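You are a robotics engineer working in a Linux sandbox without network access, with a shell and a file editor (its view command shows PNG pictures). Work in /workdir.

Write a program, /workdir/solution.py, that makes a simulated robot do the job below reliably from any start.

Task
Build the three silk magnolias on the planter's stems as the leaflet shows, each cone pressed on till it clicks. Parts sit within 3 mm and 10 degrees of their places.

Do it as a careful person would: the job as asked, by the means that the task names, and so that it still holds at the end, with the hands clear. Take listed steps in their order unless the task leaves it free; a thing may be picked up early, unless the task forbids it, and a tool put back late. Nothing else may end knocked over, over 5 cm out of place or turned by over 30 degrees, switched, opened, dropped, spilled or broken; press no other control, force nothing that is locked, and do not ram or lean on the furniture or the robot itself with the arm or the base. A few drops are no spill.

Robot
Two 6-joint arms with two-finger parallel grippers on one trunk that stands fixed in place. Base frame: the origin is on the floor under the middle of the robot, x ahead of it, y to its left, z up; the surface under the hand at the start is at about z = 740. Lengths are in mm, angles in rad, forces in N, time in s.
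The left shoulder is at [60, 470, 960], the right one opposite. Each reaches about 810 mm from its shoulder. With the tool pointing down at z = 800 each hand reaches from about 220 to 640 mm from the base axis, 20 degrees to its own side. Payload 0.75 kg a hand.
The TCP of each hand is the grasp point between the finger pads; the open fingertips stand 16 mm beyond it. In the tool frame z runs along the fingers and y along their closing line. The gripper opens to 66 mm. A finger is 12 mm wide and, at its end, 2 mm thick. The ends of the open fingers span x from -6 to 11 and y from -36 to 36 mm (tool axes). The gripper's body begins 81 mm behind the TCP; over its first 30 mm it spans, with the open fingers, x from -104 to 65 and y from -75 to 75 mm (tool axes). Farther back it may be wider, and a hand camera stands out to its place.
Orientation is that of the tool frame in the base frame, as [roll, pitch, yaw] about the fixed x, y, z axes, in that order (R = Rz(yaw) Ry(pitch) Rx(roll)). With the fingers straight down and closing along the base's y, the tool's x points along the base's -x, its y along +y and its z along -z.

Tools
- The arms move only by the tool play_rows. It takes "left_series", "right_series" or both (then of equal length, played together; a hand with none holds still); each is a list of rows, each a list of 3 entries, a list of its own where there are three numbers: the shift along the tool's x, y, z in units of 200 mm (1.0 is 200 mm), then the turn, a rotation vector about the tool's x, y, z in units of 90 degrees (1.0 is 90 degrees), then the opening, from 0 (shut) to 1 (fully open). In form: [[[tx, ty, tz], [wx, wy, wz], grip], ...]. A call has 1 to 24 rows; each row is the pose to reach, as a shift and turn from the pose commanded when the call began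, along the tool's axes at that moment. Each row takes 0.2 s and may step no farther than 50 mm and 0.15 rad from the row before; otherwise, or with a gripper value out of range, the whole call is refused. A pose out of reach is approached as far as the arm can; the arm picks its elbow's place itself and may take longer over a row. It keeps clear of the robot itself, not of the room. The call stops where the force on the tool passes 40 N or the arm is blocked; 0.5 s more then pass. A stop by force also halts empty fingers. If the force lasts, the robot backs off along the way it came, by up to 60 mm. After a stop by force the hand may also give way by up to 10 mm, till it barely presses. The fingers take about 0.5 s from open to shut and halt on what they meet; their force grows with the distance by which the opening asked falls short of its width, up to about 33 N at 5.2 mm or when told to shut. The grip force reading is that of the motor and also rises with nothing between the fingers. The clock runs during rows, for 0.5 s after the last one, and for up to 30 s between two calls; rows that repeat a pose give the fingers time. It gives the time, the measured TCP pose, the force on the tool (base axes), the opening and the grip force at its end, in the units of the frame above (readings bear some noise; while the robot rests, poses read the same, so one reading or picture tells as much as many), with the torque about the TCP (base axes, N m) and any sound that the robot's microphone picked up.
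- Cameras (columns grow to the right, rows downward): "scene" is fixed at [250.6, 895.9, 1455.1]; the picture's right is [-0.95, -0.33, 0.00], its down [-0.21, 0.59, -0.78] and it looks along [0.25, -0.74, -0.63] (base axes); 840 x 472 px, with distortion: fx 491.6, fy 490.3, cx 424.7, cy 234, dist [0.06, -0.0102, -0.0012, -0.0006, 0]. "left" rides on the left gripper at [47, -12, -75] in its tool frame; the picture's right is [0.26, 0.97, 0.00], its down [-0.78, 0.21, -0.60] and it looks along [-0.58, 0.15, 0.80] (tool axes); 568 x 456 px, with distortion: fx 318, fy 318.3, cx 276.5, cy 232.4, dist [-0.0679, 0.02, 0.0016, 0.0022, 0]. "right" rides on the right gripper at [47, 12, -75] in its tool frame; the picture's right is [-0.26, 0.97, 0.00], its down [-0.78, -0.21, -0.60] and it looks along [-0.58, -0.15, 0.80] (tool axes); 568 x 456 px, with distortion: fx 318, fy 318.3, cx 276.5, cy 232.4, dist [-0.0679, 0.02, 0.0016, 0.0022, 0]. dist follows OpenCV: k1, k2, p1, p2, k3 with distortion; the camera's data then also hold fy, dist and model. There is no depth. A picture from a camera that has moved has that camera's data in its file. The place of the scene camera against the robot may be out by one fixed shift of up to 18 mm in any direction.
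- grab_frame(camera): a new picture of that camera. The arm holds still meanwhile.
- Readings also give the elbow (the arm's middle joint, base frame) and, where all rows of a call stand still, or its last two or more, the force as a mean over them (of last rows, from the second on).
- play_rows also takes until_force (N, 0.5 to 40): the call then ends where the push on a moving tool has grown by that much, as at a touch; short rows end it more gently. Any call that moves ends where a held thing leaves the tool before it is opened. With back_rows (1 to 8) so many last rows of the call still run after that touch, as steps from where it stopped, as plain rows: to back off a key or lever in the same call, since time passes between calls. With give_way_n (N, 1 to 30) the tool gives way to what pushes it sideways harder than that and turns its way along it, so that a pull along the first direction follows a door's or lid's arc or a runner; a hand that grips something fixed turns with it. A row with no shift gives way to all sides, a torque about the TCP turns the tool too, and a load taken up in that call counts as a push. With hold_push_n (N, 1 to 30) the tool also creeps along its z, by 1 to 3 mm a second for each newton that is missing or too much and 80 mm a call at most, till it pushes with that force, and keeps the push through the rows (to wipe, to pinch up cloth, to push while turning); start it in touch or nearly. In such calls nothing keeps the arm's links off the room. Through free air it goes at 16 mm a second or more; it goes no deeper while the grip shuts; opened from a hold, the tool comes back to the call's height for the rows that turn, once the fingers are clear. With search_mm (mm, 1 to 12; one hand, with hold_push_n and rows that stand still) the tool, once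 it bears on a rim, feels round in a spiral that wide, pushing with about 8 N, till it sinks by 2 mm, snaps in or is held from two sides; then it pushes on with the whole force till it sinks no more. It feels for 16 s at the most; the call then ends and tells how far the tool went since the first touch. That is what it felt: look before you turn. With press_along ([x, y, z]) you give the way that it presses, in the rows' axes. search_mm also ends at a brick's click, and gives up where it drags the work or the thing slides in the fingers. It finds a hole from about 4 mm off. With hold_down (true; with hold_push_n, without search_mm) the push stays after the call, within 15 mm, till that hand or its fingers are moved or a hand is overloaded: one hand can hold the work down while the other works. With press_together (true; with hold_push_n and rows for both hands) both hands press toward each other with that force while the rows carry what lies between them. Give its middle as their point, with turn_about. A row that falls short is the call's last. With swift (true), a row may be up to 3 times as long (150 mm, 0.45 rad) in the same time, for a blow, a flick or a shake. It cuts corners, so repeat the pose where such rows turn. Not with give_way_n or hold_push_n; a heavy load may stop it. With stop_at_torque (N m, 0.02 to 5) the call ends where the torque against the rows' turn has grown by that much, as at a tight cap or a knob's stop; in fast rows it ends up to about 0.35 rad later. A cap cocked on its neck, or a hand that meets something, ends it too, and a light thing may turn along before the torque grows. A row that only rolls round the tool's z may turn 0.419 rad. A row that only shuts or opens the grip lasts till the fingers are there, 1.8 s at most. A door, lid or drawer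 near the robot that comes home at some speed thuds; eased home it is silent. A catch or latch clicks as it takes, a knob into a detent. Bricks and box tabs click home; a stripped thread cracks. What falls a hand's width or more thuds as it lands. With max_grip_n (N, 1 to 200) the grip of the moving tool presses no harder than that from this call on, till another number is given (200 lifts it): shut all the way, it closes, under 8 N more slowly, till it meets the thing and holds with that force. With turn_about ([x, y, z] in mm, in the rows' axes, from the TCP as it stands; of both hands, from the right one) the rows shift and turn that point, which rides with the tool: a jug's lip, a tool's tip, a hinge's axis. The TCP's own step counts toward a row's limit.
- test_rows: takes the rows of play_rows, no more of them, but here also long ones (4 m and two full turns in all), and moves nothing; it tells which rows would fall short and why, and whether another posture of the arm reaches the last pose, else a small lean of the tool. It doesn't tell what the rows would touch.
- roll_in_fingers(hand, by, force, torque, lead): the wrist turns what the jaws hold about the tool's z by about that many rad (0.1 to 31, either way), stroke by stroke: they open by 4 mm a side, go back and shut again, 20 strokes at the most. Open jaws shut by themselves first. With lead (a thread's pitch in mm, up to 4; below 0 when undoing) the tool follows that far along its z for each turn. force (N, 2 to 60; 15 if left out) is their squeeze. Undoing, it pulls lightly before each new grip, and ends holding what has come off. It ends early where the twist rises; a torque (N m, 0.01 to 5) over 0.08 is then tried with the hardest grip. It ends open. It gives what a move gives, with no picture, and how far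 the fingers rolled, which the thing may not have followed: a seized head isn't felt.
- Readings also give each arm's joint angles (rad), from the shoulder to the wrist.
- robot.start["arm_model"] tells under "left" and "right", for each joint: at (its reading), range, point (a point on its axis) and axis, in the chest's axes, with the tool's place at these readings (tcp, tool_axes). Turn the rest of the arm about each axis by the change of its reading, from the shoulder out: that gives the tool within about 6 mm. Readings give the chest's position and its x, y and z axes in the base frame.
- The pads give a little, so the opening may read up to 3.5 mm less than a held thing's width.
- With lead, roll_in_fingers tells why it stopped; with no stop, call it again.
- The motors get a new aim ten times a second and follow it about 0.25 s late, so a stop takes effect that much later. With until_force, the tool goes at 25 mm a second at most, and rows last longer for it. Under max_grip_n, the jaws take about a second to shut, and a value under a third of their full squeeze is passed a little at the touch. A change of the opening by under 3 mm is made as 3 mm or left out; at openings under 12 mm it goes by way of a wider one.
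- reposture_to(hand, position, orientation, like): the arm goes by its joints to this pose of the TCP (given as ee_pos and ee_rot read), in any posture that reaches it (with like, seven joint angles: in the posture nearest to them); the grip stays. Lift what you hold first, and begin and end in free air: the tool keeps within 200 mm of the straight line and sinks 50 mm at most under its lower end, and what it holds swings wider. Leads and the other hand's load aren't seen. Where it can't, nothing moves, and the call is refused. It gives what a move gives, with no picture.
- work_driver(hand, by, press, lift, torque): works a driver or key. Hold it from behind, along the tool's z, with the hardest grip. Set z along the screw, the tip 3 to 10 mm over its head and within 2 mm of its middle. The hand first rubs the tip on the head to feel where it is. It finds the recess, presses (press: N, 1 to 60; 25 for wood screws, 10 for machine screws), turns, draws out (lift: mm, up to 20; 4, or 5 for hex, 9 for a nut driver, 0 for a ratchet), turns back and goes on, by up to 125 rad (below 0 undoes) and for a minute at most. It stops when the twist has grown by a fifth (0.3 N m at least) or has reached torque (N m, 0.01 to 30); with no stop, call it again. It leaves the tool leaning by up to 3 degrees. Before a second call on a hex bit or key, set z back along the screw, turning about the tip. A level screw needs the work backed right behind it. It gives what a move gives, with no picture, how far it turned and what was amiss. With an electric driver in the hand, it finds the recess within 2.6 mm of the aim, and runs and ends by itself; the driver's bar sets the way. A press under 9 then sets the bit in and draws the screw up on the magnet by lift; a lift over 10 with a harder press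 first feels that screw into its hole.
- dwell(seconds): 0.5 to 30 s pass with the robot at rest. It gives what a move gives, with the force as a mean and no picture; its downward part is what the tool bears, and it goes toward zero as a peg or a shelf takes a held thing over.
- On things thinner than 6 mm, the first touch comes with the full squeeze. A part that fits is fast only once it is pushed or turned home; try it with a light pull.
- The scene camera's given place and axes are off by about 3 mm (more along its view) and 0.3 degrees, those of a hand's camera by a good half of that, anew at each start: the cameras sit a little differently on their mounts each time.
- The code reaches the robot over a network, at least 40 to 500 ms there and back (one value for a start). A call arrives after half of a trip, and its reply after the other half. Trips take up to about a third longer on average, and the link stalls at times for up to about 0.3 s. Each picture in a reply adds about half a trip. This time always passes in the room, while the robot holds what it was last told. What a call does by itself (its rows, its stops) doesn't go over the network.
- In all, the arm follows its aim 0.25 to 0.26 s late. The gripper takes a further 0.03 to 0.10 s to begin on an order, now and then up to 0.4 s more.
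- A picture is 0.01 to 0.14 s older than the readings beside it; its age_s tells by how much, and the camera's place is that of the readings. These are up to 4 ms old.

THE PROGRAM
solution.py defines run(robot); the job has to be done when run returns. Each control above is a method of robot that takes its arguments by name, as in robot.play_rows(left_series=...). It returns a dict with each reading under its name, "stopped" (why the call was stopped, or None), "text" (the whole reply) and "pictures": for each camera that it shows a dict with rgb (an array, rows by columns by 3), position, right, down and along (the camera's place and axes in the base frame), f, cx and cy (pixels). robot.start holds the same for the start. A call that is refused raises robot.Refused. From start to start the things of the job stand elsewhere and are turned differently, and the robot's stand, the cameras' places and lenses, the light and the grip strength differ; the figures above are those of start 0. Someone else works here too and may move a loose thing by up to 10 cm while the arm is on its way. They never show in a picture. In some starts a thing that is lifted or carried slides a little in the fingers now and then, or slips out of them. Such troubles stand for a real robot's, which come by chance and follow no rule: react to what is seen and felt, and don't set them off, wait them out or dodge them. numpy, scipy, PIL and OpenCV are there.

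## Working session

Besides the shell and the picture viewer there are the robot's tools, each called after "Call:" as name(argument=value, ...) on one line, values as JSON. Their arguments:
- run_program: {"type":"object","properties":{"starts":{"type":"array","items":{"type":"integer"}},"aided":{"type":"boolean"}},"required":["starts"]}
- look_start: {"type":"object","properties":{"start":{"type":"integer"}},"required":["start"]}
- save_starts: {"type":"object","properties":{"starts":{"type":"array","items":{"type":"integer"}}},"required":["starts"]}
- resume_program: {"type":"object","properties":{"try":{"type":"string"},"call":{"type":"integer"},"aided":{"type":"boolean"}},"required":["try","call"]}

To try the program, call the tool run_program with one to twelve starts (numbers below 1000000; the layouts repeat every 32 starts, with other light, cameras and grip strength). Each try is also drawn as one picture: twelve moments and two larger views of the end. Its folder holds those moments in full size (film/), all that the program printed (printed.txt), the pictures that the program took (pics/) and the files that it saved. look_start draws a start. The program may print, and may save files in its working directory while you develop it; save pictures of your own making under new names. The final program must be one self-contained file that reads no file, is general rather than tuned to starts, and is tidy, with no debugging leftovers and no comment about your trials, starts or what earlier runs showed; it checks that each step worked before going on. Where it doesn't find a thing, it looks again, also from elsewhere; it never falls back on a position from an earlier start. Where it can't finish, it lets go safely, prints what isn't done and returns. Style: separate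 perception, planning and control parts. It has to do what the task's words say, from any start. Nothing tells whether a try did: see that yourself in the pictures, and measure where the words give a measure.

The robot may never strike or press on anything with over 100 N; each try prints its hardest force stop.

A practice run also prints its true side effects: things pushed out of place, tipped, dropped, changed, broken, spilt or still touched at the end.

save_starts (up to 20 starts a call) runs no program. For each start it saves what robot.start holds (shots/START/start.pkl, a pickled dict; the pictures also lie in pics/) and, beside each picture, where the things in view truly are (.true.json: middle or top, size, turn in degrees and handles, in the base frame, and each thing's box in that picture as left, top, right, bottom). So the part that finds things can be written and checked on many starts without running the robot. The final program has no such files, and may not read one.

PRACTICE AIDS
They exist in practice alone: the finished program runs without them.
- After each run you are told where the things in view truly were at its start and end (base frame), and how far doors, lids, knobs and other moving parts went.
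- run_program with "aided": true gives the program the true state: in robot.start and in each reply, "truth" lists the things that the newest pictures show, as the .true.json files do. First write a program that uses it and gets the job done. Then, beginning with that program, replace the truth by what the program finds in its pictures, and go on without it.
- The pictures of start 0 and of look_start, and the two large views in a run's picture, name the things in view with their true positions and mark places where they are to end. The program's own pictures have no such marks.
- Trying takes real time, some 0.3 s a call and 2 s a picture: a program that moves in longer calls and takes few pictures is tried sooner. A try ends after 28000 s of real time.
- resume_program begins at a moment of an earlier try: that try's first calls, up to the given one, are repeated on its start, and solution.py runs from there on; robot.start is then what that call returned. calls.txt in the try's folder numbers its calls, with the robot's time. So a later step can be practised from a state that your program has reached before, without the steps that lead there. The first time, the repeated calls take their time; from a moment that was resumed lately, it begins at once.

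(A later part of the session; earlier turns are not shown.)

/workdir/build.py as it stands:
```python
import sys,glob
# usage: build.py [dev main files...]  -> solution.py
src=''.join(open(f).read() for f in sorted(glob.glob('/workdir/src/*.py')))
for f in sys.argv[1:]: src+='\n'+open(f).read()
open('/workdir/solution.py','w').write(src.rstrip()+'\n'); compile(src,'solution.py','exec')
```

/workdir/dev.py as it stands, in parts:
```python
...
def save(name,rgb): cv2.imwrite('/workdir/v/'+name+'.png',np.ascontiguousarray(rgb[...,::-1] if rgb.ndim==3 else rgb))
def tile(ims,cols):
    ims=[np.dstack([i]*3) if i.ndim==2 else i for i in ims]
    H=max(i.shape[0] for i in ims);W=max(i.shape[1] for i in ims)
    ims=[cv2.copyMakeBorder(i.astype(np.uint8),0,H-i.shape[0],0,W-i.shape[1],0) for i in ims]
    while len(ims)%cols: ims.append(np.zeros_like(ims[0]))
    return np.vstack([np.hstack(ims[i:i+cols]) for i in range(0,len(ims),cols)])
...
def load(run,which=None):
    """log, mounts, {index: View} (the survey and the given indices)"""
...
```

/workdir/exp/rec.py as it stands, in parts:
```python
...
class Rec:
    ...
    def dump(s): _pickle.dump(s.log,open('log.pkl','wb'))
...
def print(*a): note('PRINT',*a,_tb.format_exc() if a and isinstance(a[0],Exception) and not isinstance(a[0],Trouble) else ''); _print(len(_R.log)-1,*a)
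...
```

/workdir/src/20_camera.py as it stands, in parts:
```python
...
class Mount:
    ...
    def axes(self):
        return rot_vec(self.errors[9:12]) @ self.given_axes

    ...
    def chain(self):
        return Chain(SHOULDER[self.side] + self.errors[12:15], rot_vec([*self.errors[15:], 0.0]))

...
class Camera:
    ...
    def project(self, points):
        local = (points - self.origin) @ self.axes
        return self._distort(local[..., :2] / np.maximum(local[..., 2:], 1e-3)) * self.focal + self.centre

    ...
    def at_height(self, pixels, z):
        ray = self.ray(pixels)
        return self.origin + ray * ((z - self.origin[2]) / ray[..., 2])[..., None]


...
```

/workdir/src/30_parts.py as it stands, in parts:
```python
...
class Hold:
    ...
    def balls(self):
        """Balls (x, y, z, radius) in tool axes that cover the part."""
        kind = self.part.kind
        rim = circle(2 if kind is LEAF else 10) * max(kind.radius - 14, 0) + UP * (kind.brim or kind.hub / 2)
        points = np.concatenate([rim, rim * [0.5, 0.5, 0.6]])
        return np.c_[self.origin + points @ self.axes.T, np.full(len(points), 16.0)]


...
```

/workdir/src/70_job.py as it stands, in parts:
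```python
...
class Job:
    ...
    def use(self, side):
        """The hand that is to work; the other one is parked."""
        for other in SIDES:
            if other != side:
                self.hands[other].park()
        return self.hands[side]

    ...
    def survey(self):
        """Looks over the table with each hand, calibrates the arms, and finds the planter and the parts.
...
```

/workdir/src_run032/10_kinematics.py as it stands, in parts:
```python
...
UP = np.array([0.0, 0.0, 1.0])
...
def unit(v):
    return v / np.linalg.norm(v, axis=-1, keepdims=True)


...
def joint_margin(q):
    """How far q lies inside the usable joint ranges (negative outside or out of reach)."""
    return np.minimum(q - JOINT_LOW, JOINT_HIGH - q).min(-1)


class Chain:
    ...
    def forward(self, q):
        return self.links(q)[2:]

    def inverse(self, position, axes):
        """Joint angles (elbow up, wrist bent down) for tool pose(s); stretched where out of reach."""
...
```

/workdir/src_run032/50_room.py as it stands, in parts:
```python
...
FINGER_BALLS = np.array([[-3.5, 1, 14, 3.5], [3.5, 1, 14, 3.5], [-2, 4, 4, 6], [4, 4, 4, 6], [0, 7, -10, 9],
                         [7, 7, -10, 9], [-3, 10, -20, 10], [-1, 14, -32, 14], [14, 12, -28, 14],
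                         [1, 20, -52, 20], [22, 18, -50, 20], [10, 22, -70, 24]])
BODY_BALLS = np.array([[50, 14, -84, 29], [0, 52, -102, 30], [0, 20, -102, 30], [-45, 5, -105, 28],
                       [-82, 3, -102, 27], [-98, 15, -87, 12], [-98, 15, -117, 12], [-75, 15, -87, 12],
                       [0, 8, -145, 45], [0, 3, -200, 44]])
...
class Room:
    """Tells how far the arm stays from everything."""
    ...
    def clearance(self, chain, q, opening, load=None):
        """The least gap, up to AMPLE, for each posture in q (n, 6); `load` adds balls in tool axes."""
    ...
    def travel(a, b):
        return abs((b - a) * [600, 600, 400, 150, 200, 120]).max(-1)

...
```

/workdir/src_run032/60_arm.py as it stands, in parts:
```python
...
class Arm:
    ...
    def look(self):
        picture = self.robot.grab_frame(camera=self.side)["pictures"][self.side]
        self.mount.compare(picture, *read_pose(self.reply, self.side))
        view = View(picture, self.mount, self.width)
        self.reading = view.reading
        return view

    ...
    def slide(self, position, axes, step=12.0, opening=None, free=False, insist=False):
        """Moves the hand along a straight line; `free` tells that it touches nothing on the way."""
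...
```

View /workdir/v/a.png

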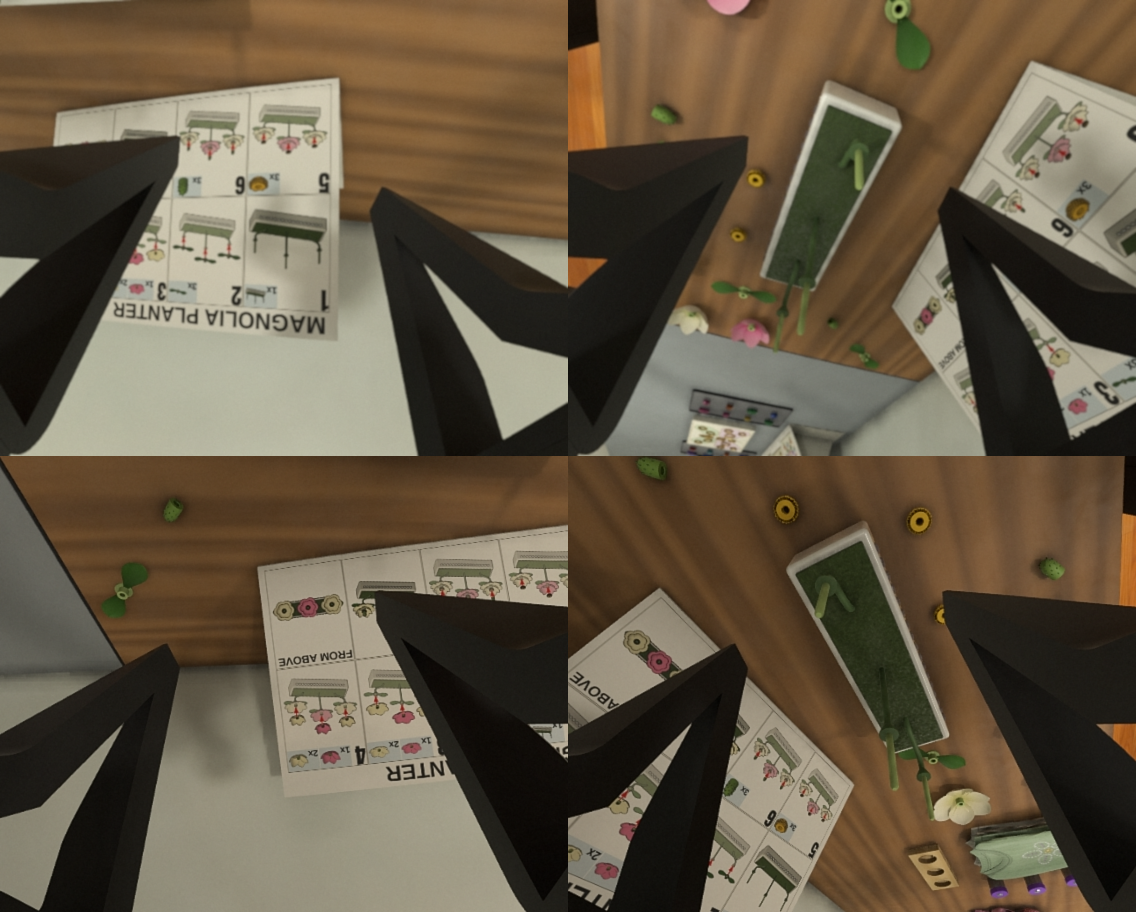

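```bash
cd /workdir && export OMP_NUM_THREADS=1 OPENBLAS_NUM_THREADS=1 && cat > t_sym.py <<'E'
from dev import *
from scipy.optimize import least_squares
run='039_start105'
L,M,V=load(run,set())
vs=list(V.values())
A=vs[6].camera.at_height(np.array([339.,78]),741); B=vs[15].camera.at_height(np.array([258.,110]),741)
print(A,B,np.linalg.norm(A-B), vs[6].camera.at_height(np.array([55.,112]),741))
n=unit(np.cross(UP,B-A)); 
def f(x):
    d=n*x[0]+UP*x[1]
    return np.r_[vs[6].camera.project(A+d)-[336,339],vs[15].camera.project(B+d)-[284,340]]
r=least_squares(f,[50,250]); print(n,r.x,r.fun)
print(M['left'].errors,M['right'].errors)
pickle.dump((A,B,n*r.x[0]+UP*r.x[1]),open('leaflet105.pkl','wb'))
E
python3 t_sym.py; cat src/60_arm.py src/10_kinematics.py
```

```text
[672.58 214.36 741.  ] [ 731.31 -200.62  741.  ] 419.11312769597885 [ 732.02 -210.3   741.  ]
[ 0.99  0.14 -0.  ] [134.96 266.26] [ 0.8  -0.43 -0.09  0.53]
[ 0.01 -0.   -0.   -0.06 -0.03  0.04  0.44 -0.68 -2.08 -0.    0.    0.    0.52  0.03  0.72 -0.   -0.  ] [ 0.   -0.    0.   -0.03 -0.    0.   -0.74  1.71  1.68  0.   -0.   -0.   -0.51 -0.05  1.68 -0.    0.  ]


# =============================================================================
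# Control: the arms
# =============================================================================

FULL_OPENING = 66.0


class Trouble(Exception):
    """A step did not go as planned; the caller may look again and retry."""


class Stopped(Trouble):
    """The robot ended a move early."""


class OutOfReach(Trouble):
    """A move was not begun, as the arm could not have made it."""


class JointLag:
    """Learns how far each soft joint trails its command: a sag under load plus friction."""

    SAG = np.array([0.0, -2.9, -3.0, -3.0, -3.0, 0.0]) * 1e-3       # rad per N m
    FRICTION = np.array([2.2, 6.5, 5.5, 3.2, 5.0, 3.0]) * 1e-3      # rad, without load
    FRICTION_GROWTH = np.array([0.0, 0.16, 0.22, 0.0, 0.0, 0.0])    # per N m

    def __init__(self):
        prior = np.array([1 / 1.0e-3, 1 / 2.5e-3]) ** 2
        self.normal = np.tile(np.diag(prior), (6, 1, 1))
        self.moment = prior * np.stack([self.SAG, self.FRICTION], -1)

    def _terms(self, load, direction):
        return np.stack([load, direction * (1 + self.FRICTION_GROWTH * abs(load))], -1)

    def predict(self, load, direction):
        factors = np.linalg.solve(self.normal, self.moment[..., None])[..., 0]
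        return (self._terms(load, direction) * factors).sum(-1)

    def learn(self, load, direction, lag, moved):
        terms = self._terms(load, direction)
        miss = lag - self.predict(load, direction)
        weight = moved / (2e-3 ** 2 + miss ** 2)
        self.normal += weight[:, None, None] * terms[:, :, None] * terms[:, None, :]
        self.moment += (weight * lag)[:, None] * terms


class Arm:
    """One arm, driven in true joint angles: readings plus the calibrated offsets."""

    COMPLIANCE = np.array([4.0, 2.9, 3.0, 10.0, 10.0, 10.0]) * 1e-6     # rad per N mm
    HEAVY = np.array([0, 1, 1, 0, 0, 0])    # the joints that bear the arm's weight

    def __init__(self, robot, side, arms):
        """`arms` holds both arms by their sides, as each reply of the robot tells of both."""
        self.robot, self.side, self.arms = robot, side, arms
        self.mount = Mount(side, robot.start)
        self.nominal = self.mount.nominal
        self.lag = JointLag()
        self.direction = np.ones(6)     # in which each joint moved last
        self.force = np.zeros(3)        # that the hand is told to exert
        self.opening = FULL_OPENING
        self.heard = ""                 # the sounds so far
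        self._read(robot.start)
        self.command = self.reading.copy()
        self.anchored = False           # whether the command that the robot holds is known exactly

    @property
    def q(self):
        return self.reading + self.mount.offsets

    @property
    def pose(self):
        return self.mount.chain.forward(self.q)

    def _read(self, reply):
        self.reply = reply
        self.reading = self.nominal.inverse(*read_pose(reply, self.side))
        self.width = reply[self.side + "_grip_width"]
        self.bearing_force = reply[self.side + "_wrist_force"][2]
        self.heard += str(reply.get("heard") or "")

    def _call(self, name, **arguments):
        try:
            reply = getattr(self.robot, name)(**arguments)
        except self.robot.Refused as refusal:
            raise OutOfReach(f"the {self.side} arm refused a move: {refusal}") from None
        for arm in self.arms.values():
            arm._read(reply)
            if reply["stopped"]:    # the robot then holds both arms where they are
                arm._guess_command(arm.reading)
        if reply["stopped"]:
            raise Stopped(f"the {self.side} arm was stopped: {reply['stopped']}")

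    def _guess_command(self, command):
        self.command, self.force, self.anchored = command.copy(), np.zeros(3), False

    def anchor(self):
        """Sets the commanded pose outright, a little above where the hand is, unless it is known."""
        if not self.anchored:
            command = np.clip(self.reading - [0, 0.03, 0, 0, 0, 0], STOP_LOW + 0.02, STOP_HIGH - 0.02)
            position, axes = self.nominal.forward(command)
            with suppress(OutOfReach):      # the guess then has to do till the next try
                self._call("reposture_to", hand=self.side, position=position.tolist(),
                           orientation=Rotation.from_matrix(axes).as_euler("xyz").tolist(),
                           like=list(self.reply[self.side + "_joint angles"]))
                self.command, self.force, self.anchored = command, np.zeros(3), True

    def play(self, commands, opening=None, swift=False):
        """Sends joint commands as rows of tool poses."""
        self.opening = self.opening if opening is None else opening
        commands = self._subdivide(np.clip(commands, STOP_LOW, STOP_HIGH), 3 if swift else 1)
        for first in range(0, len(commands), 24):
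            batch = commands[first:first + 24]
            origin, frame = self.nominal.forward(self.command)
            positions, axes = self.nominal.forward(batch)
            shifts, turns = (positions - origin) @ frame / 200, log_rot(frame.T @ axes) / (np.pi / 2)
            rows = [[*pair, self.opening / FULL_OPENING] for pair in zip(shifts.tolist(), turns.tolist())]
            self._call("play_rows", swift=swift, **{self.side + "_series": rows})
            self.command = batch[-1]
            if "out of reach" in self.reply["text"]:
                self._guess_command(self.reading + self._lead(self.q))
                raise Stopped(f"the {self.side} arm fell short of a pose")

    def _span(self, a, b, count=8):
        """The tool's greatest shift and turn in one of `count` equal steps between two postures."""
        positions, axes = self.nominal.forward(np.linspace(a, b, count + 1))
        return (np.linalg.norm(np.diff(positions, axis=0), axis=1).max(),
                np.linalg.norm(log_rot(np.swapaxes(axes[:-1], 1, 2) @ axes[1:]), axis=1).max())

    def _subdivide(self, commands, stretch):
        out = [self.command]
        for command in commands:
            count = 1
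            while (np.divide(self._span(out[-1], command, count), stretch) > (49, 0.147)).any():
                count += 1
            out.extend(np.linspace(out[-1], command, count + 1)[1:])
        return np.array(out[1:])

    def _preload(self, q):
        """How far the commands lead the joints for the hand to exert its force."""
        position, axes = self.mount.chain.forward(q)
        return self.COMPLIANCE * (self.force @ self.mount.chain.jacobian(q, position + axes @ PAD))

    def _lead(self, q):
        """How far the commands must lead the joints for them to get to q, the way they are going."""
        return self.lag.predict(self.nominal.gravity_load(q), self.direction)

    def follow(self, path, opening=None, swift=False, insist=False):
        """Moves through true joint postures, one a row, leading each joint by its lag.

        Joints that need not move keep their command, so that their friction holds them.
        To `insist` is to go on from the last command where the heavy joints have fallen short of it."""
        began = turning_point = self.q
        command, commands, was_going = self.command - self._preload(began), [], self.direction
        shortfall = np.maximum(was_going * (command - self.reading - self._lead(began)), 0) * insist * self.HEAVY
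        for q in path:
            moving = abs(q - turning_point) > 5e-4
            self.direction = np.where(moving, np.sign(q - turning_point), self.direction)
            turning_point = np.where(moving, q, turning_point)
            lead = self._lead(q) + shortfall * was_going * (self.direction == was_going)
            command = np.where(moving, q - self.mount.offsets + lead, command)
            commands.append(command + self._preload(q))
        self.play(commands + commands[-1:], opening, swift)

    def learn_lag(self, began):
        """Learns from a move through free air."""
        if self.anchored:
            self.lag.learn(self.nominal.gravity_load(self.q), self.direction, self.command - self.reading,
                           (self.q - began) * self.direction > 0.01)

    def push(self, force):
        """Has the hand exert this force (N) on what it holds, from now on."""
        before, self.force = self._preload(self.q), np.array(force, float)
        self.play([self.command + share * (self._preload(self.q) - before) for share in (0.5, 1.0, 1.0)])

    def relax(self):
        """Stops bearing on what the hand has set down, so that it won't sink as it lets go."""
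        neutral = self.reading + self.lag.predict(self.nominal.gravity_load(self.q), 0.0)
        self.play([np.where(self.HEAVY, neutral, self.command)])

    def grip(self, opening):
        self.play([self.command], opening)

    def look(self):
        picture = self.robot.grab_frame(camera=self.side)["pictures"][self.side]
        self.mount.compare(picture, *read_pose(self.reply, self.side))
        view = View(picture, self.mount, self.width)
        self.reading = view.reading
        return view

    def posture(self, position, axes):
        q = self.mount.chain.inverse(position, axes)
        if joint_margin(q) < -0.03:
            raise OutOfReach(f"a pose is out of the {self.side} arm's reach")
        return q

    def glide(self, postures, pace=1.0, opening=None):
        """Moves straight in joint space through the postures, easing in and out.

        It goes slowly where the elbow is nearly stretched, as friction reads as a great force there."""
        path = [self.q]
        for goal in postures:
            start = path[-1]
            shares = np.linspace(0, 1, 41)
            stretched = np.clip(1.5 - (start + shares[1:, None] * (goal - start))[:, 2], 0, 1)
            rows = np.maximum(max(np.divide(self._span(start, goal), (55, 0.3))) * 8 * (1 + stretched),
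                              abs(goal - start)[2] / 0.16 * (1 + 2 * stretched)) / pace / 40
            rows = np.r_[0, np.cumsum(rows + 1e-6)]
            count = int(np.ceil(rows[-1])) + 1
            even = np.linspace(0.4, rows[-1] - 0.4, count - 1) if rows[-1] > 1 else [rows[-1] / 2]
            path.extend(start + share * (goal - start) for share in np.interp([*even, rows[-1]], rows, shares))
        path.insert(-1, 0.2 * path[-2] + 0.8 * path[-1])
        self.follow(path[1:], opening, swift=True)
        self.learn_lag(path[0])

    def travel(self, room, goal, opening=None, load=None):
        """Goes to a posture by a route that is clear of everything."""
        self.anchor()
        route = find_route(self.mount.chain, room, self.q, goal, max(opening or 0, self.width), load)
        if route is None:
            raise Trouble(f"there is no clear route for the {self.side} arm")
        self.glide(route, 1.0 if load is None else 0.75, opening)

    def slide(self, position, axes, step=12.0, opening=None, free=False, insist=False):
        """Moves the hand along a straight line; `free` tells that it touches nothing on the way."""
        began, (start, start_axes) = self.q, self.pose
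        twist = log_rot(axes @ start_axes.T)
        count = int(max(np.linalg.norm(position - start), 100 * np.linalg.norm(twist)) / step) + 1
        shares = np.r_[np.arange(1, count) / count, 1 - 0.3 / count, 1.0][:, None]
        path = self.mount.chain.inverse(start + shares * (position - start), rot_vec(shares * twist) @ start_axes)
        if (joint_margin(path).min() < min(joint_margin(began), 0) - 0.08
                or abs(np.diff(path, axis=0, prepend=[began])).max() > 0.5):
            raise OutOfReach(f"a line is out of the {self.side} arm's reach")
        self.follow(path, opening, insist=insist)
        if free:
            self.learn_lag(began)

    def trim(self, point, target, across, height, tries):
        """Brings a point (in tool axes) onto a target by small steps.

        The wrist joints do the level part, as they step finest; the shoulder sets the height."""
        def damped(slopes, miss):
            return np.linalg.solve(slopes.T @ slopes + 100 * np.eye(len(miss)), slopes.T @ miss)

        for _ in range(tries):
            position, axes = self.pose
            miss = target - position - axes @ point
            if np.linalg.norm(miss[:2]) < across and abs(miss[2]) < height:
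                break
            slopes, step = self.mount.chain.jacobian(self.q, target - miss), np.zeros(6)
            step[3:5] = damped(slopes[:2, 3:5], miss[:2])
            if abs(miss[2] - slopes[2] @ step) > height:
                step[[1, 3, 4]] = damped(slopes[:, [1, 3, 4]], miss)
            self.follow([self.q + 0.9 * step], insist=True)

    def sink(self, depth, force=0.0):
        """Lowers the hand by the shoulder alone, which keeps it from straying sideways: by `depth`,
        and by as much more as makes it bear with `force` on whatever it meets there."""
        lever = -self.mount.chain.jacobian(self.q, self.pose[0])[2, 1]
        step = np.eye(6)[1] * (depth / lever + 1.3 * force * lever * self.COMPLIANCE[1])
        self.follow([self.q + share * step for share in (0.25, 0.5, 0.75, 1.0)], insist=True)


# =============================================================================
# Geometry and kinematics
# =============================================================================

UP = np.array([0.0, 0.0, 1.0])
TABLE = 740.0
WORK_LOW, WORK_HIGH = (230.0, -520.0), (850.0, 620.0)     # the corners of the table area in reach
SIDES = ("left", "right")
SHOULDER = {"left": np.array([60.0, 470.0, 960.0]), "right": np.array([60.0, -470.0, 960.0])}
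UPPER_ARM = np.array([59.55, 0.0, 300.0])
FOREARM = 300.0
HAND = 199.7
# The joint ranges that plans may use: inside the stops, and off the stretched elbow and wrist.
JOINT_LOW = np.array([-2.0, -1.6, 0.42, -2.7, 0.22, -2.95])
JOINT_HIGH = np.array([2.0, 1.2, 2.75, 2.7, 2.08, 2.95])
# The ranges that no command may leave.
STOP_LOW = np.array([-3.03, -1.8, 0.28, -3.03, 0.05, -3.03])
STOP_HIGH = np.array([3.03, 1.215, 3.08, 3.03, 2.18, 3.03])
deg = np.radians


def unit(v):
    return v / np.linalg.norm(v, axis=-1, keepdims=True)


def wrap(angle, period=2 * np.pi):
    return (angle + period / 2) % period - period / 2


def heading(angle):
    """The level unit vector(s) that point along this angle."""
    angle = np.asarray(angle, float)
    return np.stack([np.cos(angle), np.sin(angle), np.zeros_like(angle)], -1)


def bearing(v):
    return np.arctan2(v[..., 1], v[..., 0])


def rot_z(angle):
    c, s = np.cos(angle), np.sin(angle)
    out = np.zeros(np.shape(angle) + (3, 3))
    out[..., 0, 0], out[..., 0, 1], out[..., 1, 0], out[..., 1, 1], out[..., 2, 2] = c, -s, s, c, 1
    return out


def rot_y(angle):
    c, s = np.cos(angle), np.sin(angle)
    out = np.zeros(np.shape(angle) + (3, 3))
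    out[..., 0, 0], out[..., 0, 2], out[..., 2, 0], out[..., 2, 2], out[..., 1, 1] = c, s, -s, c, 1
    return out


def rot_vec(v):
    return Rotation.from_rotvec(v).as_matrix()


def log_rot(matrix):
    return Rotation.from_matrix(matrix).as_rotvec()


def turn(matrix, v):
    """Applies rotation(s) to vector(s)."""
    return np.einsum("...ij,...j->...i", matrix, v)


def hand_axes(azimuth, tilt):
    """Tool axes with a level closing line, the camera on the `azimuth` side and the fingers
    swung from straight down toward that side by `tilt` (so the camera is on top if tilt > 0)."""
    return rot_z(azimuth) @ rot_y(-np.asarray(tilt, float)) @ np.diag([1.0, -1.0, -1.0])


def joint_margin(q):
    """How far q lies inside the usable joint ranges (negative outside or out of reach)."""
    return np.minimum(q - JOINT_LOW, JOINT_HIGH - q).min(-1)


class Chain:
    """The links of an arm whose shoulder has the given place and axes."""

    def __init__(self, shoulder, frame=np.eye(3)):
        self.shoulder, self.frame = shoulder, frame

    def links(self, q):
        """Elbow, wrist and tool position and the tool's axes for joint angles q (..., 6)."""
        q = np.asarray(q, float)
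        axes = self.frame @ rot_z(q[..., 0]) @ rot_y(q[..., 1])
        elbow = self.shoulder + axes @ UPPER_ARM
        axes = axes @ rot_y(q[..., 2])
        wrist = elbow + FOREARM * axes[..., 2]
        axes = axes @ rot_z(q[..., 3]) @ rot_y(q[..., 4]) @ rot_z(q[..., 5])
        return elbow, wrist, wrist + HAND * axes[..., 2], axes

    def forward(self, q):
        return self.links(q)[2:]

    def inverse(self, position, axes):
        """Joint angles (elbow up, wrist bent down) for tool pose(s); stretched where out of reach."""
        wrist = (position - HAND * axes[..., 2] - self.shoulder) @ self.frame
        upper = np.linalg.norm(UPPER_ARM)
        lean = np.arctan2(UPPER_ARM[0], UPPER_ARM[2])
        cosine = ((wrist ** 2).sum(-1) - upper ** 2 - FOREARM ** 2) / (2 * upper * FOREARM)
        bend = np.arccos(np.clip(cosine, -1, 1))
        waist = bearing(wrist)
        shoulder = (np.arctan2(np.hypot(wrist[..., 0], wrist[..., 1]), wrist[..., 2]) - lean
                    - np.arctan2(FOREARM * np.sin(bend), upper + FOREARM * np.cos(bend)))
        elbow = bend + lean
        rest = np.swapaxes(self.frame @ rot_z(waist) @ rot_y(shoulder + elbow), -1, -2) @ axes
        return np.stack([waist, shoulder, elbow, np.arctan2(rest[..., 1, 2], rest[..., 0, 2]),
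                         np.arccos(np.clip(rest[..., 2, 2], -1, 1)),
                         np.arctan2(rest[..., 2, 1], -rest[..., 2, 0])], -1)

    def jacobian(self, q, point):
        """How a point that rides with the tool moves with each joint (3 x 6, mm per rad)."""
        elbow, wrist, _, axes = self.links(q)
        waist = self.frame @ rot_z(q[0])
        forearm = waist @ rot_y(q[1] + q[2])
        pivots = np.array([self.shoulder, self.shoulder, elbow, wrist, wrist, wrist])
        hinges = np.array([waist[:, 2], waist[:, 1], waist[:, 1], forearm[:, 2],
                           (forearm @ rot_z(q[3]))[:, 1], axes[:, 2]])
        return np.cross(hinges, point - pivots).T

    def gravity_load(self, q):
        """The rough torque of the arm's own weight about each joint (N m)."""
        elbow, wrist, _, axes = self.links(q)
        masses = ((0.8, (self.shoulder + elbow) / 2, 2), (0.75, (elbow + wrist) / 2, 3),
                  (0.8, wrist + axes @ [-10.0, 0.0, 90.0], 6))
        load = np.zeros(6)
        for mass, centre, joints in masses:
            load[:joints] -= 9.81e-3 * mass * self.jacobian(q, centre)[2, :joints]
        return load
```

```bash
cd /workdir && cat src/50_room.py src/52_moves.py
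```

```text
# =============================================================================
# Planning: room for the arm
# =============================================================================

# Balls that cover the hand, as (x, y, z, radius) in tool axes; a finger's y counts from its inner face.
FINGER_BALLS = np.array([[-3.5, 1, 14, 3.5], [3.5, 1, 14, 3.5], [-2, 4, 4, 6], [4, 4, 4, 6], [0, 7, -10, 9],
                         [7, 7, -10, 9], [-3, 10, -20, 10], [-1, 14, -32, 14], [14, 12, -28, 14],
                         [1, 20, -52, 20], [22, 18, -50, 20], [10, 22, -70, 24]])
BODY_BALLS = np.array([[50, 14, -84, 29], [0, 52, -102, 30], [0, 20, -102, 30], [-45, 5, -105, 28],
                       [-82, 3, -102, 27], [-98, 15, -87, 12], [-98, 15, -117, 12], [-75, 15, -87, 12],
                       [0, 8, -145, 45], [0, 3, -200, 44]])
FOREARM_RADIUS = 38.0
# The robot's own deck and the feet of its arms, as blocks.
ROBOT_BLOCKS = [(0, 0, 0, 205, 700, 0, 826), (60, 470, 0, 0, 0, 100, 1010), (60, -470, 0, 0, 0, 100, 1010)]


def cheapest(costs):
    return np.unravel_index(np.argmin(costs), costs.shape)


class Room:
    """Tells how far the arm stays from everything."""

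    AMPLE = 30.0

    def __init__(self, scene, without_part=None, without_stem=None):
        self.blocks = np.array(scene.blocks(without_part, without_stem) + ROBOT_BLOCKS)
        self.ground = scene.ground

    def clearance(self, chain, q, opening, load=None):
        """The least gap, up to AMPLE, for each posture in q (n, 6); `load` adds balls in tool axes."""
        half = np.concatenate([FINGER_BALLS + [0, opening / 2, 0, 0], BODY_BALLS])
        balls = np.concatenate([half, half * [1, -1, 1, 1]] + ([] if load is None else [load]))
        elbow, wrist, position, axes = chain.links(q)
        forearm = wrist[:, None] + (elbow - wrist)[:, None] * np.linspace(0.15, 0.75, 5)[:, None]
        centres = np.concatenate([position[:, None] + balls[:, :3] @ np.swapaxes(axes, 1, 2), forearm], 1)
        radii = np.r_[balls[:, 3], [FOREARM_RADIUS] * 5]
        bottoms = centres[..., 2] - radii
        fingertips = np.r_[balls[:, 2] > 0, [False] * 5]
        gaps = bottoms - self.ground.height[self.ground.cells(centres)] + 20 * fingertips
        gaps = np.minimum(gaps, self.AMPLE).ravel()

        order = np.argsort(bottoms.ravel())
        x, y, z = (centres[..., k].ravel()[order].astype(np.float32) for k in range(3))
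        bottoms, radii = bottoms.ravel()[order], radii[order % len(radii)]
        for block in self.blocks.tolist():
            low = np.searchsorted(bottoms, block[6] + self.AMPLE)
            span = sum(block[3:6]) + radii.max() + self.AMPLE
            near = np.flatnonzero((abs(x[:low] - block[0]) < span) & (abs(y[:low] - block[1]) < span))
            if len(near):
                beside = np.maximum(block_distance(x[near], y[near], block), 0)
                distances = np.sqrt(beside ** 2 + np.maximum(z[near] - block[6], 0) ** 2) - radii[near]
                gaps[order[near]] = np.minimum(gaps[order[near]], distances)
        return gaps.reshape(len(q), -1).min(1)


# The grades of a leg of a route: the gap it keeps, how fast the gap must grow from a tighter end, its cost.
LEG_GRADES = ((22.0, 0.1, 0.0), (10.0, 0.1, 1.0), (3.0, 0.05, 3.0), (0.0, 0.0, 7.0))


def find_route(chain, room, start, goal, opening, load=None):
    """Postures that lead from start to goal, straight in joint space, well clear of everything; or None."""
    def detours(q):
        position, axes = chain.forward(q)
        back = unit((chain.shoulder - position) * [1, 1, 0])
        options = np.array([chain.inverse(position + back * retreat + UP * max(height - position[2], 0), axes)
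                            for retreat in (0, 60, 160) for height in (0, 900, 1010, 1050)])
        return np.unique(options[joint_margin(options) > -0.03], axis=0)

    def travel(a, b):
        return abs((b - a) * [600, 600, 400, 150, 200, 120]).max(-1)

    def tightness(a, b, middle_leg=False):
        gaps = room.clearance(chain, np.linspace(a, b, int(travel(a, b) / 14) + 2), opening, load)
        run = np.linspace(0, travel(a, b), len(gaps))
        for wanted, growth, cost in LEG_GRADES:
            needed = np.minimum(gaps[0] + growth * run - 2, wanted)
            if (gaps >= (np.minimum(needed, gaps[-1] + growth * run[::-1] - 2) if middle_leg else needed)).all():
                return cost
        return np.inf

    outs, ins = ([(via, tightness(end, via) + travel(end, via) / 1000) for via in [end, *detours(end)]]
                 for end in (start, goal))
    options = [(first + last + travel(a, b) / 1000, a, b) for (a, first), (b, last) in product(outs, ins)]
    least, route = np.inf, None
    for cost, a, b in sorted(options, key=lambda option: option[0]):
        if cost < least and (total := cost + 1.5 * tightness(a, b, True)) < least:
            least, route = total, [start, a, b, goal]
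    return route and ([q for last, q in zip(route, route[1:]) if travel(last, q) > 1] or [goal])


def find_sidestep(chain, room, start, opening, load):
    """The least level shift that brings a load out from under the flowers, so that it can be lifted past them."""
    position, axes = chain.forward(start)
    lengths = np.arange(0.0, 71.0, 10.0)
    shifts = circle(16)[:, None] * lengths[:, None]
    q = chain.inverse(position + shifts, axes)
    loaded, empty = (room.clearance(chain, q.reshape(-1, 6), opening, balls).reshape(q.shape[:2])
                     for balls in (load, None))
    open_way = ((loaded > loaded[0, 0] - 1) & (empty > min(empty[0, 0], 8) - 1)
                & (joint_margin(q) > min(joint_margin(start), 0) - 0.02))
    costs = lengths / 10 - np.minimum(loaded, 6.0)
    return shifts[cheapest(np.where(np.logical_and.accumulate(open_way, axis=1), costs, np.inf))]


# =============================================================================
# Planning: how to take a part and bring it to its stem
# =============================================================================

AZIMUTHS = deg(np.arange(0, 360, 5.0))
TILTS = deg(np.arange(-50, 46, 5.0))
HOVER = 55.0        # of the hand over a part on the table
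PIN_HOVER = 18.0    # of a held part over a pin's tip


def grasp_pose(part, azimuth, tilt):
    """The tool pose(s) for taking a part, with the hand's azimuth counted from the part's yaw."""
    axes = hand_axes(part.yaw + azimuth, tilt)
    rise = part.kind.tips + 6 * (abs(np.sin(tilt)) + np.cos(tilt))
    floor = part.middle[2] - (8 if part.kind is CONE else part.kind.hub / 2)
    point = np.array([*part.middle[:2], floor]) + UP * np.asarray(rise)[..., None]
    return point - axes @ PAD, axes


def is_crosswise(kind, azimuth):
    """Whether the fingers meet a cone so far askew that they hold it as it lies, by its ends."""
    return (kind is CONE) & (abs(wrap(azimuth, np.pi)) > deg(12))


def settled(kind, azimuth):
    """The hand's azimuth from the part's yaw once the fingers have shut, which pushes a cone into line."""
    return azimuth - wrap(azimuth, np.pi) * (kind is CONE) * ~is_crosswise(kind, azimuth)


def opening_for(kind, crosswise=False):
    return (kind.hub if crosswise else kind.width) + (11.0 if kind is CONE else 8.0)


def stem_axes(kind, azimuth):
    """A part's axes on a stem, for a hand of this azimuth that took it along its yaw."""
    return rot_z(azimuth + np.pi) if kind is CONE else rot_z(azimuth)


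@dataclass
class Move:
    """One arm takes a part and brings it to a stem, or to a spot on the table."""
    part: Part
    side: str
    azimuth: float          # of the hand as it takes the part, counted from the part's yaw
    tilt: float
    goal: Part              # the part as it is to end
    stem: int = None
    cost: float = 0.0

    @property
    def crosswise(self):
        return is_crosswise(self.part.kind, self.azimuth)

    def distances(self):
        """How many grid steps each grasp (side, tilt, azimuth) lies from that of this move."""
        steps = np.maximum(abs(TILTS - self.tilt)[:, None], abs(wrap(AZIMUTHS - self.azimuth))) / deg(5)
        return np.array([steps if side == self.side else steps + np.inf for side in SIDES])


@dataclass
class Pull:
    """One arm pinches the near leaf or petal of a part that is too far off to take, and draws the part closer."""
    part: Part
    side: str
    position: np.ndarray    # the tool's, as it pinches
    axes: np.ndarray
    opening: float
    goal: Part              # the part as it is to end

    LENGTHS = (40.0, 55.0, 70.0)
    RUN_UP = 45.0           # along the fingers


class Planner:
    """Searches hand poses on a grid of arms, tilts and azimuths, for one state of the scene."""

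    RELAY_COST = 4.0

    def __init__(self, scene, chains):
        self.scene, self.chains = scene, chains
        self.table_costs, self.stem_costs = cache(self.table_costs), cache(self.stem_costs)

    def supposing(self, **changes):
        """The planner for a changed scene."""
        return Planner(replace(self.scene, **changes), self.chains)

    def when_due(self, kind):
        """The planner for the time when the flowers have grown to this layer."""
        layer, planter = LAYERS.index(kind), self.scene.planter
        return self.supposing(planter=Planter(planter.pose, {
            stem: max(count, layer + abs(stem)) for stem, count in planter.layers.items()}))

    def pose_costs(self, room, opening, positions, axes, rises, slack=0.0):
        """The cost (side, ...) of hand poses that must be good at each of the rises.

        A `slack` of 1 allows for the small errors that turn up as a plan is carried out."""
        costs = np.full((len(SIDES),) + positions.shape[:-1], np.inf)
        for side, out in zip(SIDES, costs):
            chain = self.chains[side]
            q = np.array([chain.inverse(positions + UP * rise, axes) for rise in rises])
            margin = joint_margin(q).min(0) + 0.03 * slack
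            usable = (margin > 0) & (np.ptp(q, axis=0).max(-1) < 1.0)
            if usable.any():
                q = q[:, usable]
                gap = np.min([room.clearance(chain, level, opening) for level in q], axis=0) + 2 * slack
                strain = 2.0 * np.exp(-margin[usable] / 0.08) + np.exp((JOINT_LOW[2] - q[..., 2].min(0)) / 0.15)
                out[usable] = np.where(gap > 0, 4 * np.exp(-abs(gap) / 5) + 0.4 * abs(q[0, :, 3]) + strain, np.inf)
        return costs

    def reach_costs(self, part, room, crosswise=False):
        """The cost (side, tilt, azimuth from the part's yaw) of having the hand at a lying part."""
        positions, axes = grasp_pose(part, *np.meshgrid(AZIMUTHS, TILTS))
        return self.pose_costs(room, opening_for(part.kind, crosswise), positions, axes, (0.0, HOVER))

    @staticmethod
    def grasp_costs(part):
        """The cost (side, tilt, azimuth from the part's yaw) of gripping a part, wherever it lies."""
        costs = (TILTS[:, None] / deg(40)) ** 4 + sum(4.0 * (move.distances() < 3.5) for move in part.mishaps)
        if part.kind is NARROW:     # a finger that leans farther meets the rim of its bowl
            costs = costs + 6.0 * (abs(TILTS[:, None]) > deg(36))
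        if part.kind is CONE:
            costs = costs + np.where(is_crosswise(CONE, AZIMUTHS), 2.5 + 1.5 * abs(np.sin(2 * AZIMUTHS)),
                                     30 * np.sin(AZIMUTHS) ** 2)
        return costs

    def table_costs(self, part):
        """The cost (side, tilt, azimuth from the part's yaw) of taking a lying part."""
        room = Room(self.scene, part)
        costs = self.reach_costs(part, room)
        if part.kind is CONE:
            costs = np.where(is_crosswise(CONE, AZIMUTHS), self.reach_costs(part, room, True), costs)
        return costs + self.grasp_costs(part)

    def can_take(self, move):
        """Whether a move's grasp is in reach and clear, as the part lies now."""
        position, axes = grasp_pose(move.part, move.azimuth, move.tilt)
        costs = self.pose_costs(Room(self.scene, move.part), opening_for(move.part.kind, move.crosswise),
                                position[None], axes[None], (0.0, HOVER), 1.0)
        return np.isfinite(costs[SIDES.index(move.side), 0])

    def seat_costs(self, hold, stem, axes, slack=0.0):
        """The cost (side, ...) of lowering a held part with these axes onto a stem."""
        planter, kind = self.scene.planter, hold.part.kind
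        seat = planter.place(stem, kind).origin
        rises = (0.0, planter.tip(stem)[2] - seat[2] + PIN_HOVER)
        return self.pose_costs(Room(self.scene, without_stem=stem), opening_for(kind), *hold.hand_pose(seat, axes),
                               rises, slack)

    def stem_costs(self, kind, stem):
        """The cost (side, tilt on the table, azimuth from the planter's yaw) of threading a part.

        The camera is to be on top there, looking down the part's hole."""
        part = Part.lying(kind, False, (0.0, 0.0), 0.0)
        azimuths, tilts = np.meshgrid(AZIMUTHS, TILTS)
        if kind is CONE:
            costs = np.where(tilts < deg(-32), ((tilts + deg(46)) / deg(8)) ** 2, np.inf)
        else:
            steepest = deg(36 if kind is NARROW else 46)
            costs = np.where((tilts > deg(12)) & (tilts < steepest), ((tilts - deg(28)) / deg(14)) ** 2, np.inf)
        costs, usable = np.array([costs] * len(SIDES)), np.isfinite(costs)
        hold = Hold.of(part, *grasp_pose(part, 0 * azimuths[usable], tilts[usable]))
        costs[:, usable] += self.seat_costs(hold, stem, stem_axes(kind, self.scene.planter.pose[2] + azimuths[usable]))
        return costs

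    def turn_on_stem(self, move, hold, axes):
        """The axes for a part on its stem, `axes` if they will do, given how it really sits in the fingers."""
        turns = wrap(AZIMUTHS[::len(AZIMUTHS) // (move.part.kind.lobes or len(AZIMUTHS))])
        costs = self.seat_costs(hold, move.stem, rot_z(turns) @ axes, 1.0)[SIDES.index(move.side)]
        if np.isinf(costs.min()):
            return None
        return rot_z(turns[np.argmin(costs + 2.0 * (turns != 0) + abs(turns))]) @ axes

    def turning_grasp(self, move, twist, near):
        """The hand's azimuth and tilt for taking a part on its stem, and how much of `twist` it can turn it by.

        Other things being equal, the azimuth is to be `near` a given one."""
        costs = self.stem_costs(move.part.kind, move.stem)[SIDES.index(move.side)]
        azimuths, swept, options = self.scene.planter.pose[2] + AZIMUTHS, costs, []
        for steps in range(1, 10):
            swept = np.maximum(swept, np.roll(costs, -steps * int(np.sign(twist)), axis=1))
            turned = np.clip(twist, -AZIMUTHS[steps], AZIMUTHS[steps])
            total = swept + abs(wrap(azimuths - near)) + abs(twist - turned) / deg(4)
            tilt, azimuth = cheapest(total)
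            options.append((total[tilt, azimuth], azimuths[azimuth], TILTS[tilt], turned))
        cost, *grasp = min(options)
        return grasp if np.isfinite(cost) else (near, move.tilt, np.clip(twist, -deg(6), deg(6)))

    def last_leg(self, part, stem):
        """The cost (side, tilt, azimuth from the part's yaw) of going on to a stem from each grasp,
        and the index of the hand's azimuth at the stem."""
        count = len(AZIMUTHS)
        shifts = (np.arange(count)[:, None] + np.arange(0, count, count // (part.kind.lobes or count))) % count
        options = self.stem_costs(part.kind, stem)[..., shifts]
        if part.kind is CONE:
            options[:, :, 1:] = np.inf
        return options.min(-1), shifts[np.arange(count), options.argmin(-1)]

    def direct(self, part, stem):
        """The move that brings a part to a stem in one go, or None."""
        onward, arrival = self.last_leg(part, stem)
        costs = self.table_costs(part) + onward
        best = side, tilt, azimuth = cheapest(costs)
        if np.isinf(costs[best]):
            return None
        planter = self.scene.planter
        goal = planter.place(stem, part.kind)
        goal.axes = stem_axes(part.kind, planter.pose[2] + AZIMUTHS[arrival[best]] - AZIMUTHS[azimuth])
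        return Move(part, SIDES[side], AZIMUTHS[azimuth], TILTS[tilt], goal, stem, costs[best])

    def table_gaps(self, points, part, shunned=()):
        """How far points lie from the edge of the bare table, and from all that is on it but a part."""
        ground = self.scene.ground
        inland = ndimage.distance_transform_edt(ground.level)[ground.cells(points)] * ground.STEP
        return np.minimum(nearest_block(points, [*self.scene.blocks(part), *shunned]), inland - 10)

    def pull(self, part):
        """The pull that draws a part toward a shoulder, by the edges of a leaf or the faces of a petal; or None."""
        kind, room = part.kind, Room(self.scene, part)
        opening, rolls = (48.0, [0.0]) if kind is LEAF else (20.0, deg([-90, 90]))

        def pinch_costs(positions, axes):
            return np.mean([self.pose_costs(room, opening, positions - back * axes[..., 2], axes, (0.0,), 0.5)
                            for back in (0.0, Pull.RUN_UP)], axis=0)

        lobes, shares, skews, tilts, rolls = (grid.ravel() for grid in np.meshgrid(
            part.yaw + np.arange(kind.lobes) * 2 * np.pi / kind.lobes, np.arange(0.55, 0.84, 0.04),
            deg(np.arange(-60, 61, 5)), deg([-54, -52, -50, -45, -40]), rolls))
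        axes = hand_axes(lobes + skews, tilts) @ rot_z(rolls)
        positions = (part.origin + heading(lobes) * (kind.radius * shares)[:, None] - axes @ FINGERTIPS
                     + UP * np.maximum(kind.height * shares ** 2, 5.5)[:, None])
        costs = pinch_costs(positions, axes) + 15 * shares + 4 * skews ** 2
        side, k = best = cheapest(costs)
        ways = np.concatenate([circle(24) * length for length in Pull.LENGTHS])
        onward = (pinch_costs(positions[k] + ways, axes[[k] * len(ways)])[side]
                  + np.linalg.norm(part.middle + ways - SHOULDER[SIDES[side]], axis=1) / 3
                  + np.exp((kind.radius - self.table_gaps(part.middle + ways, part)) / 15))
        if np.isinf(costs[best] + onward.min()):
            return None
        goal = replace(part, origin=part.origin + ways[np.argmin(onward)])
        return Pull(part, SIDES[side], positions[k], axes[k], opening, goal)

    def free_spots(self, part, shunned):
        """Places on the bare table, and for each the room that the part has there at each yaw."""
        kind = part.kind
        spots = level_grid((290, -340), (640, 470), 15.0, TABLE).reshape(-1, 3)
        radius = 16.5 if kind is LEAF else kind.radius
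        offsets = heading(AZIMUTHS[::3, None]) * np.linspace(-1, 1, 5)[:, None] * (kind.radius - radius)
        gaps = self.table_gaps(spots[:, None, None] + offsets, part, shunned).min(-1).repeat(3, axis=1) - radius
        usable = gaps.max(1) > 10
        return spots[usable], gaps[usable]

    def relay(self, part, stem=None, shunned=(), taking=None):
        """The move that lays a part where it can be taken when it is due and, if a stem is given,
        from where it can be brought to that stem; or None. `taking` gives the grasps' costs."""
        taking = self.table_costs(part) if taking is None else taking
        onward = np.zeros_like(taking) if stem is None else self.last_leg(part, stem)[0]
        onward = onward + self.grasp_costs(replace(part, mishaps=[]))
        spots, gaps = self.free_spots(part, shunned)
        if np.isinf(taking.min()) or np.isinf(onward.min()) or not len(spots):
            return None

        def strain(costs):
            reach = np.array([np.linalg.norm((spots - SHOULDER[side])[:, :2], axis=1) for side in SIDES])
            return (costs.min((1, 2))[:, None] + (np.maximum(reach - 560, 0) / 80) ** 2).min(0)

        promise = (strain(taking) + strain(onward) + 4 * np.exp(-gaps.max(1) / 25)
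                   + np.linalg.norm(spots - part.middle, axis=1) / 500)
        room, count = Room(self.when_due(part.kind).scene, part), len(AZIMUTHS)
        laying, retaking = ((np.arange(count)[:, None] + np.round(azimuths / AZIMUTHS[1]).astype(int)) % count
                            for azimuths in (settled(part.kind, AZIMUTHS), AZIMUTHS))
        best = None
        for attempt in range(40):
            k = np.argmin(promise)
            if np.isinf(promise[k]) or (best and attempt >= 8):
                break
            promise[np.linalg.norm(spots - spots[k], axis=1) < 25] = np.inf
            there = self.reach_costs(Part.lying(part.kind, part.pink, spots[k], 0.0), room)
            first, second = there[..., laying] + taking[:, :, None], there[..., retaking] + onward[:, :, None]
            costs = (first.min((0, 1, 3)) + second.min((0, 1, 3)) + self.RELAY_COST * (1 + part.relays)
                     + np.where(gaps[k] > 10, 4 * np.exp(-gaps[k] / 15), np.inf))
            yaw = np.argmin(costs)
            if costs[yaw] < (best.cost if best else np.inf):
                side, tilt, azimuth = cheapest(first[:, :, yaw])
                goal = Part.lying(part.kind, part.pink, spots[k], AZIMUTHS[yaw])
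                best = Move(part, SIDES[side], AZIMUTHS[azimuth], TILTS[tilt], goal, None, costs[yaw])
        return best

    def set_down(self, move, shunned):
        """The move that lays down the part which was taken for another move; or None."""
        return self.relay(move.part, shunned=shunned, taking=np.where(move.distances() < 0.5, 0.0, np.inf))

    def move_for(self, part, stem):
        """The next move on a part's way to a stem, or None."""
        direct = self.direct(part, stem)
        if direct and direct.cost < 7:
            return direct
        return min(filter(None, (direct, self.relay(part, stem))), key=lambda move: move.cost, default=None)

    def make_room(self, part, plan):
        """The move that takes away whichever other part keeps plan(planner) from finding a move; or None."""
        loose = self.scene.loose
        if not plan(self.supposing(loose=[part])):
            return None
        for blocker in sorted(loose, key=lambda other: np.linalg.norm(other.middle - part.middle))[1:]:
            others = [other for other in loose if other is not blocker]
            freed = plan(self.supposing(loose=others))
            if freed:
                shunned = [(*at.middle[:2], 0, 0, 0, at.kind.radius + 35, 0) for at in (part, freed.goal, blocker)]
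                move = self.relay(blocker, shunned=shunned)
                if move and plan(self.supposing(loose=others + [move.goal])):
                    return move
        return None
```

```bash
cd /workdir && cat > exp/leaflet.py <<'E'
def run(robot):
    job=Job(robot); job.survey()
    A=np.array([672.58,214.36,741.]); B=np.array([731.31,-200.62,741.]); D=np.array([133.6,18.9,266.3])
    n=unit(np.cross(B-A,D)); n=n*np.sign(n[2])
    rng=np.random.default_rng(0); room=Room(job.scene)
    half=np.concatenate([FINGER_BALLS+[0,33,0,0],BODY_BALLS]); balls=np.concatenate([half,half*[1,-1,1,1]])
    for (u,v) in [(0.865,0.19),(0.62,0.19),(0.865,0.60),(0.62,0.60),(0.865,0.78),(0.38,0.6),(0.13,0.6),(0.13,0.19),(0.38,0.19)]:
        T=A+u*(B-A)+v*D; opts=[]
        for side,arm in job.arms.items():
            N=60000
            eye=T+n*rng.uniform(70,230,(N,1))+rng.normal(0,35,(N,3))
            z=unit(unit(T-eye)+rng.normal(0,0.25,(N,3))); x=unit(np.cross(rng.normal(0,1,(N,3)),z)); C=np.stack([x,np.cross(z,x),z],-1)
            R=C@arm.mount.axes.T; P=eye-R@arm.mount.place
            q=arm.mount.chain.inverse(P,R)
            loc=np.einsum('nij,ni->nj',C,T-eye); px=loc[:,:2]/loc[:,2:]*318+[276,232]
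            d=np.linalg.norm(T-eye,axis=1); rad=52/d*318
            ok=(joint_margin(q)>0.03)&(abs(px[:,0]-276)<250-rad)&(px[:,1]>rad*0.5)&(px[:,1]<150)&(abs(x@unit(B-A))>0.9)
            cen=P[:,None]+balls[:,:3]@np.swapaxes(R,1,2)
            ok&=(((cen-A)@n-balls[:,3]).min(1)>18)
            k=np.flatnonzero(ok)
            if not len(k): continue
            k=k[room.clearance(arm.mount.chain,q[k],66.0)>12]
            if not len(k): continue
            cost=d[k]/np.sqrt(((eye[k]-T)@n)/d[k]); j=k[np.argmin(cost)]
            opts.append((cost.min(),side,q[j],d[j]))
        if not opts: print('none',u,v); continue
        c,side,q,d=min(opts,key=lambda o:o[0]); print(u,v,side,c,d)
        try:
            hand=job.use(side); arm=hand.arm
            p,R=arm.mount.chain.forward(q); q0=arm.mount.chain.inverse(p+n*70,R)
            arm.travel(room,q0,66.0); arm.slide(p,R); arm.look(); arm.slide(p+n*70,R)
        except Trouble as t: print(t)
E
python3 build.py exp/leaflet.py
```

```text
(no output)
```

Call:
run_program(starts=[105])

```text
start 105: the program ran to its end; ended at 155 s after 81 calls; force stops 0; side effects: none; picture: runs/040_start105/film.png
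truly, at the start (base frame, mm): stem planter middle [526.0, -18.0, 847.0], turned -89.0 degrees; leaf pair middle [521.0, 205.0, 746.0], turned 140.0 degrees; wide petal ring middle [324.0, 339.0, 751.0], turned 175.0 degrees; narrow petal ring middle [389.0, -375.0, 756.0], turned 88.0 degrees; stamen ring middle [441.0, -29.0, 745.0], turned 133.0 degrees; leaf pair middle [472.0, -270.0, 746.0], turned 5.0 degrees; wide petal ring middle [352.0, 190.0, 751.0], turned -56.0 degrees; narrow petal ring middle [508.0, -369.0, 756.0], turned -13.0 degrees; stamen ring middle [437.0, -135.0, 745.0], turned 108.0 degrees; leaf pair middle [762.0, -383.0, 746.0], turned -41.0 degrees; wide petal ring middle [506.0, 339.0, 751.0], turned -99.0 degrees; narrow petal ring middle [340.0, -228.0, 756.0], turned 143.0 degrees; stamen ring middle [552.0, -200.0, 745.0], turned 80.0 degrees; flower cone middle [324.0, -36.0, 748.0], turned -55.0 degrees; flower cone middle [651.0, -288.0, 748.0], turned -40.0 degrees; flower cone middle [323.0, 14.0, 748.0], turned -14.0 degrees
truly, at the end (base frame, mm): stem planter middle [525.0, -18.0, 847.0], turned -90.0 degrees; leaf pair middle [521.0, 205.0, 746.0], turned 140.0 degrees; wide petal ring middle [324.0, 339.0, 751.0], turned 175.0 degrees; narrow petal ring middle [389.0, -375.0, 756.0], turned 88.0 degrees; stamen ring middle [441.0, -29.0, 745.0], turned 133.0 degrees; leaf pair middle [472.0, -270.0, 746.0], turned 5.0 degrees; wide petal ring middle [352.0, 190.0, 751.0], turned -56.0 degrees; narrow petal ring middle [508.0, -369.0, 756.0], turned -13.0 degrees; stamen ring middle [437.0, -135.0, 745.0], turned 108.0 degrees; leaf pair middle [762.0, -383.0, 746.0], turned -41.0 degrees; wide petal ring middle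 [506.0, 339.0, 751.0], turned -99.0 degrees; narrow petal ring middle [340.0, -228.0, 756.0], turned 143.0 degrees; stamen ring middle [552.0, -200.0, 745.0], turned 80.0 degrees; flower cone middle [324.0, -36.0, 748.0], turned -55.0 degrees; flower cone middle [651.0, -288.0, 748.0], turned -40.0 degrees; flower cone middle [323.0, 14.0, 748.0], turned -14.0 degrees
0.865 0.19 right 122.17769755521536 121.55498424978963
0.62 0.19 right 164.99215077611305 164.76878473994856
0.865 0.6 right 128.8846220416577 128.64368961313912
0.62 0.6 right 161.10449124144554 161.08077224792729
0.865 0.78 right 132.08294530210287 131.17047855985305
0.38 0.6 left 153.70095903414196 146.3379458010555
0.13 0.6 left 131.15995057827175 127.29050027533613
0.13 0.19 left 135.13707340332178 134.21908485872612
0.38 0.19 left 246.7777354197074 241.20556335980788
```

```bash
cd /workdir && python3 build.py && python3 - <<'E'
import glob,cv2,numpy as np,os
from dev import *
fs=sorted(glob.glob('runs/040_start105/pics/*.png'),key=lambda f:int(os.path.basename(f).split('_')[0]))
print(len(fs),fs[-9:])
ims=[cv2.imread(f)[::-1,::-1,::-1] for f in fs[-9:]]
save('a',tile(ims[:6],3))
E
```

```text
30 ['runs/040_start105/pics/056_right.png', 'runs/040_start105/pics/061_right.png', 'runs/040_start105/pics/067_right.png', 'runs/040_start105/pics/072_right.png', 'runs/040_start105/pics/077_right.png', 'runs/040_start105/pics/084_left.png', 'runs/040_start105/pics/089_left.png', 'runs/040_start105/pics/095_left.png', 'runs/040_start105/pics/100_left.png']
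```

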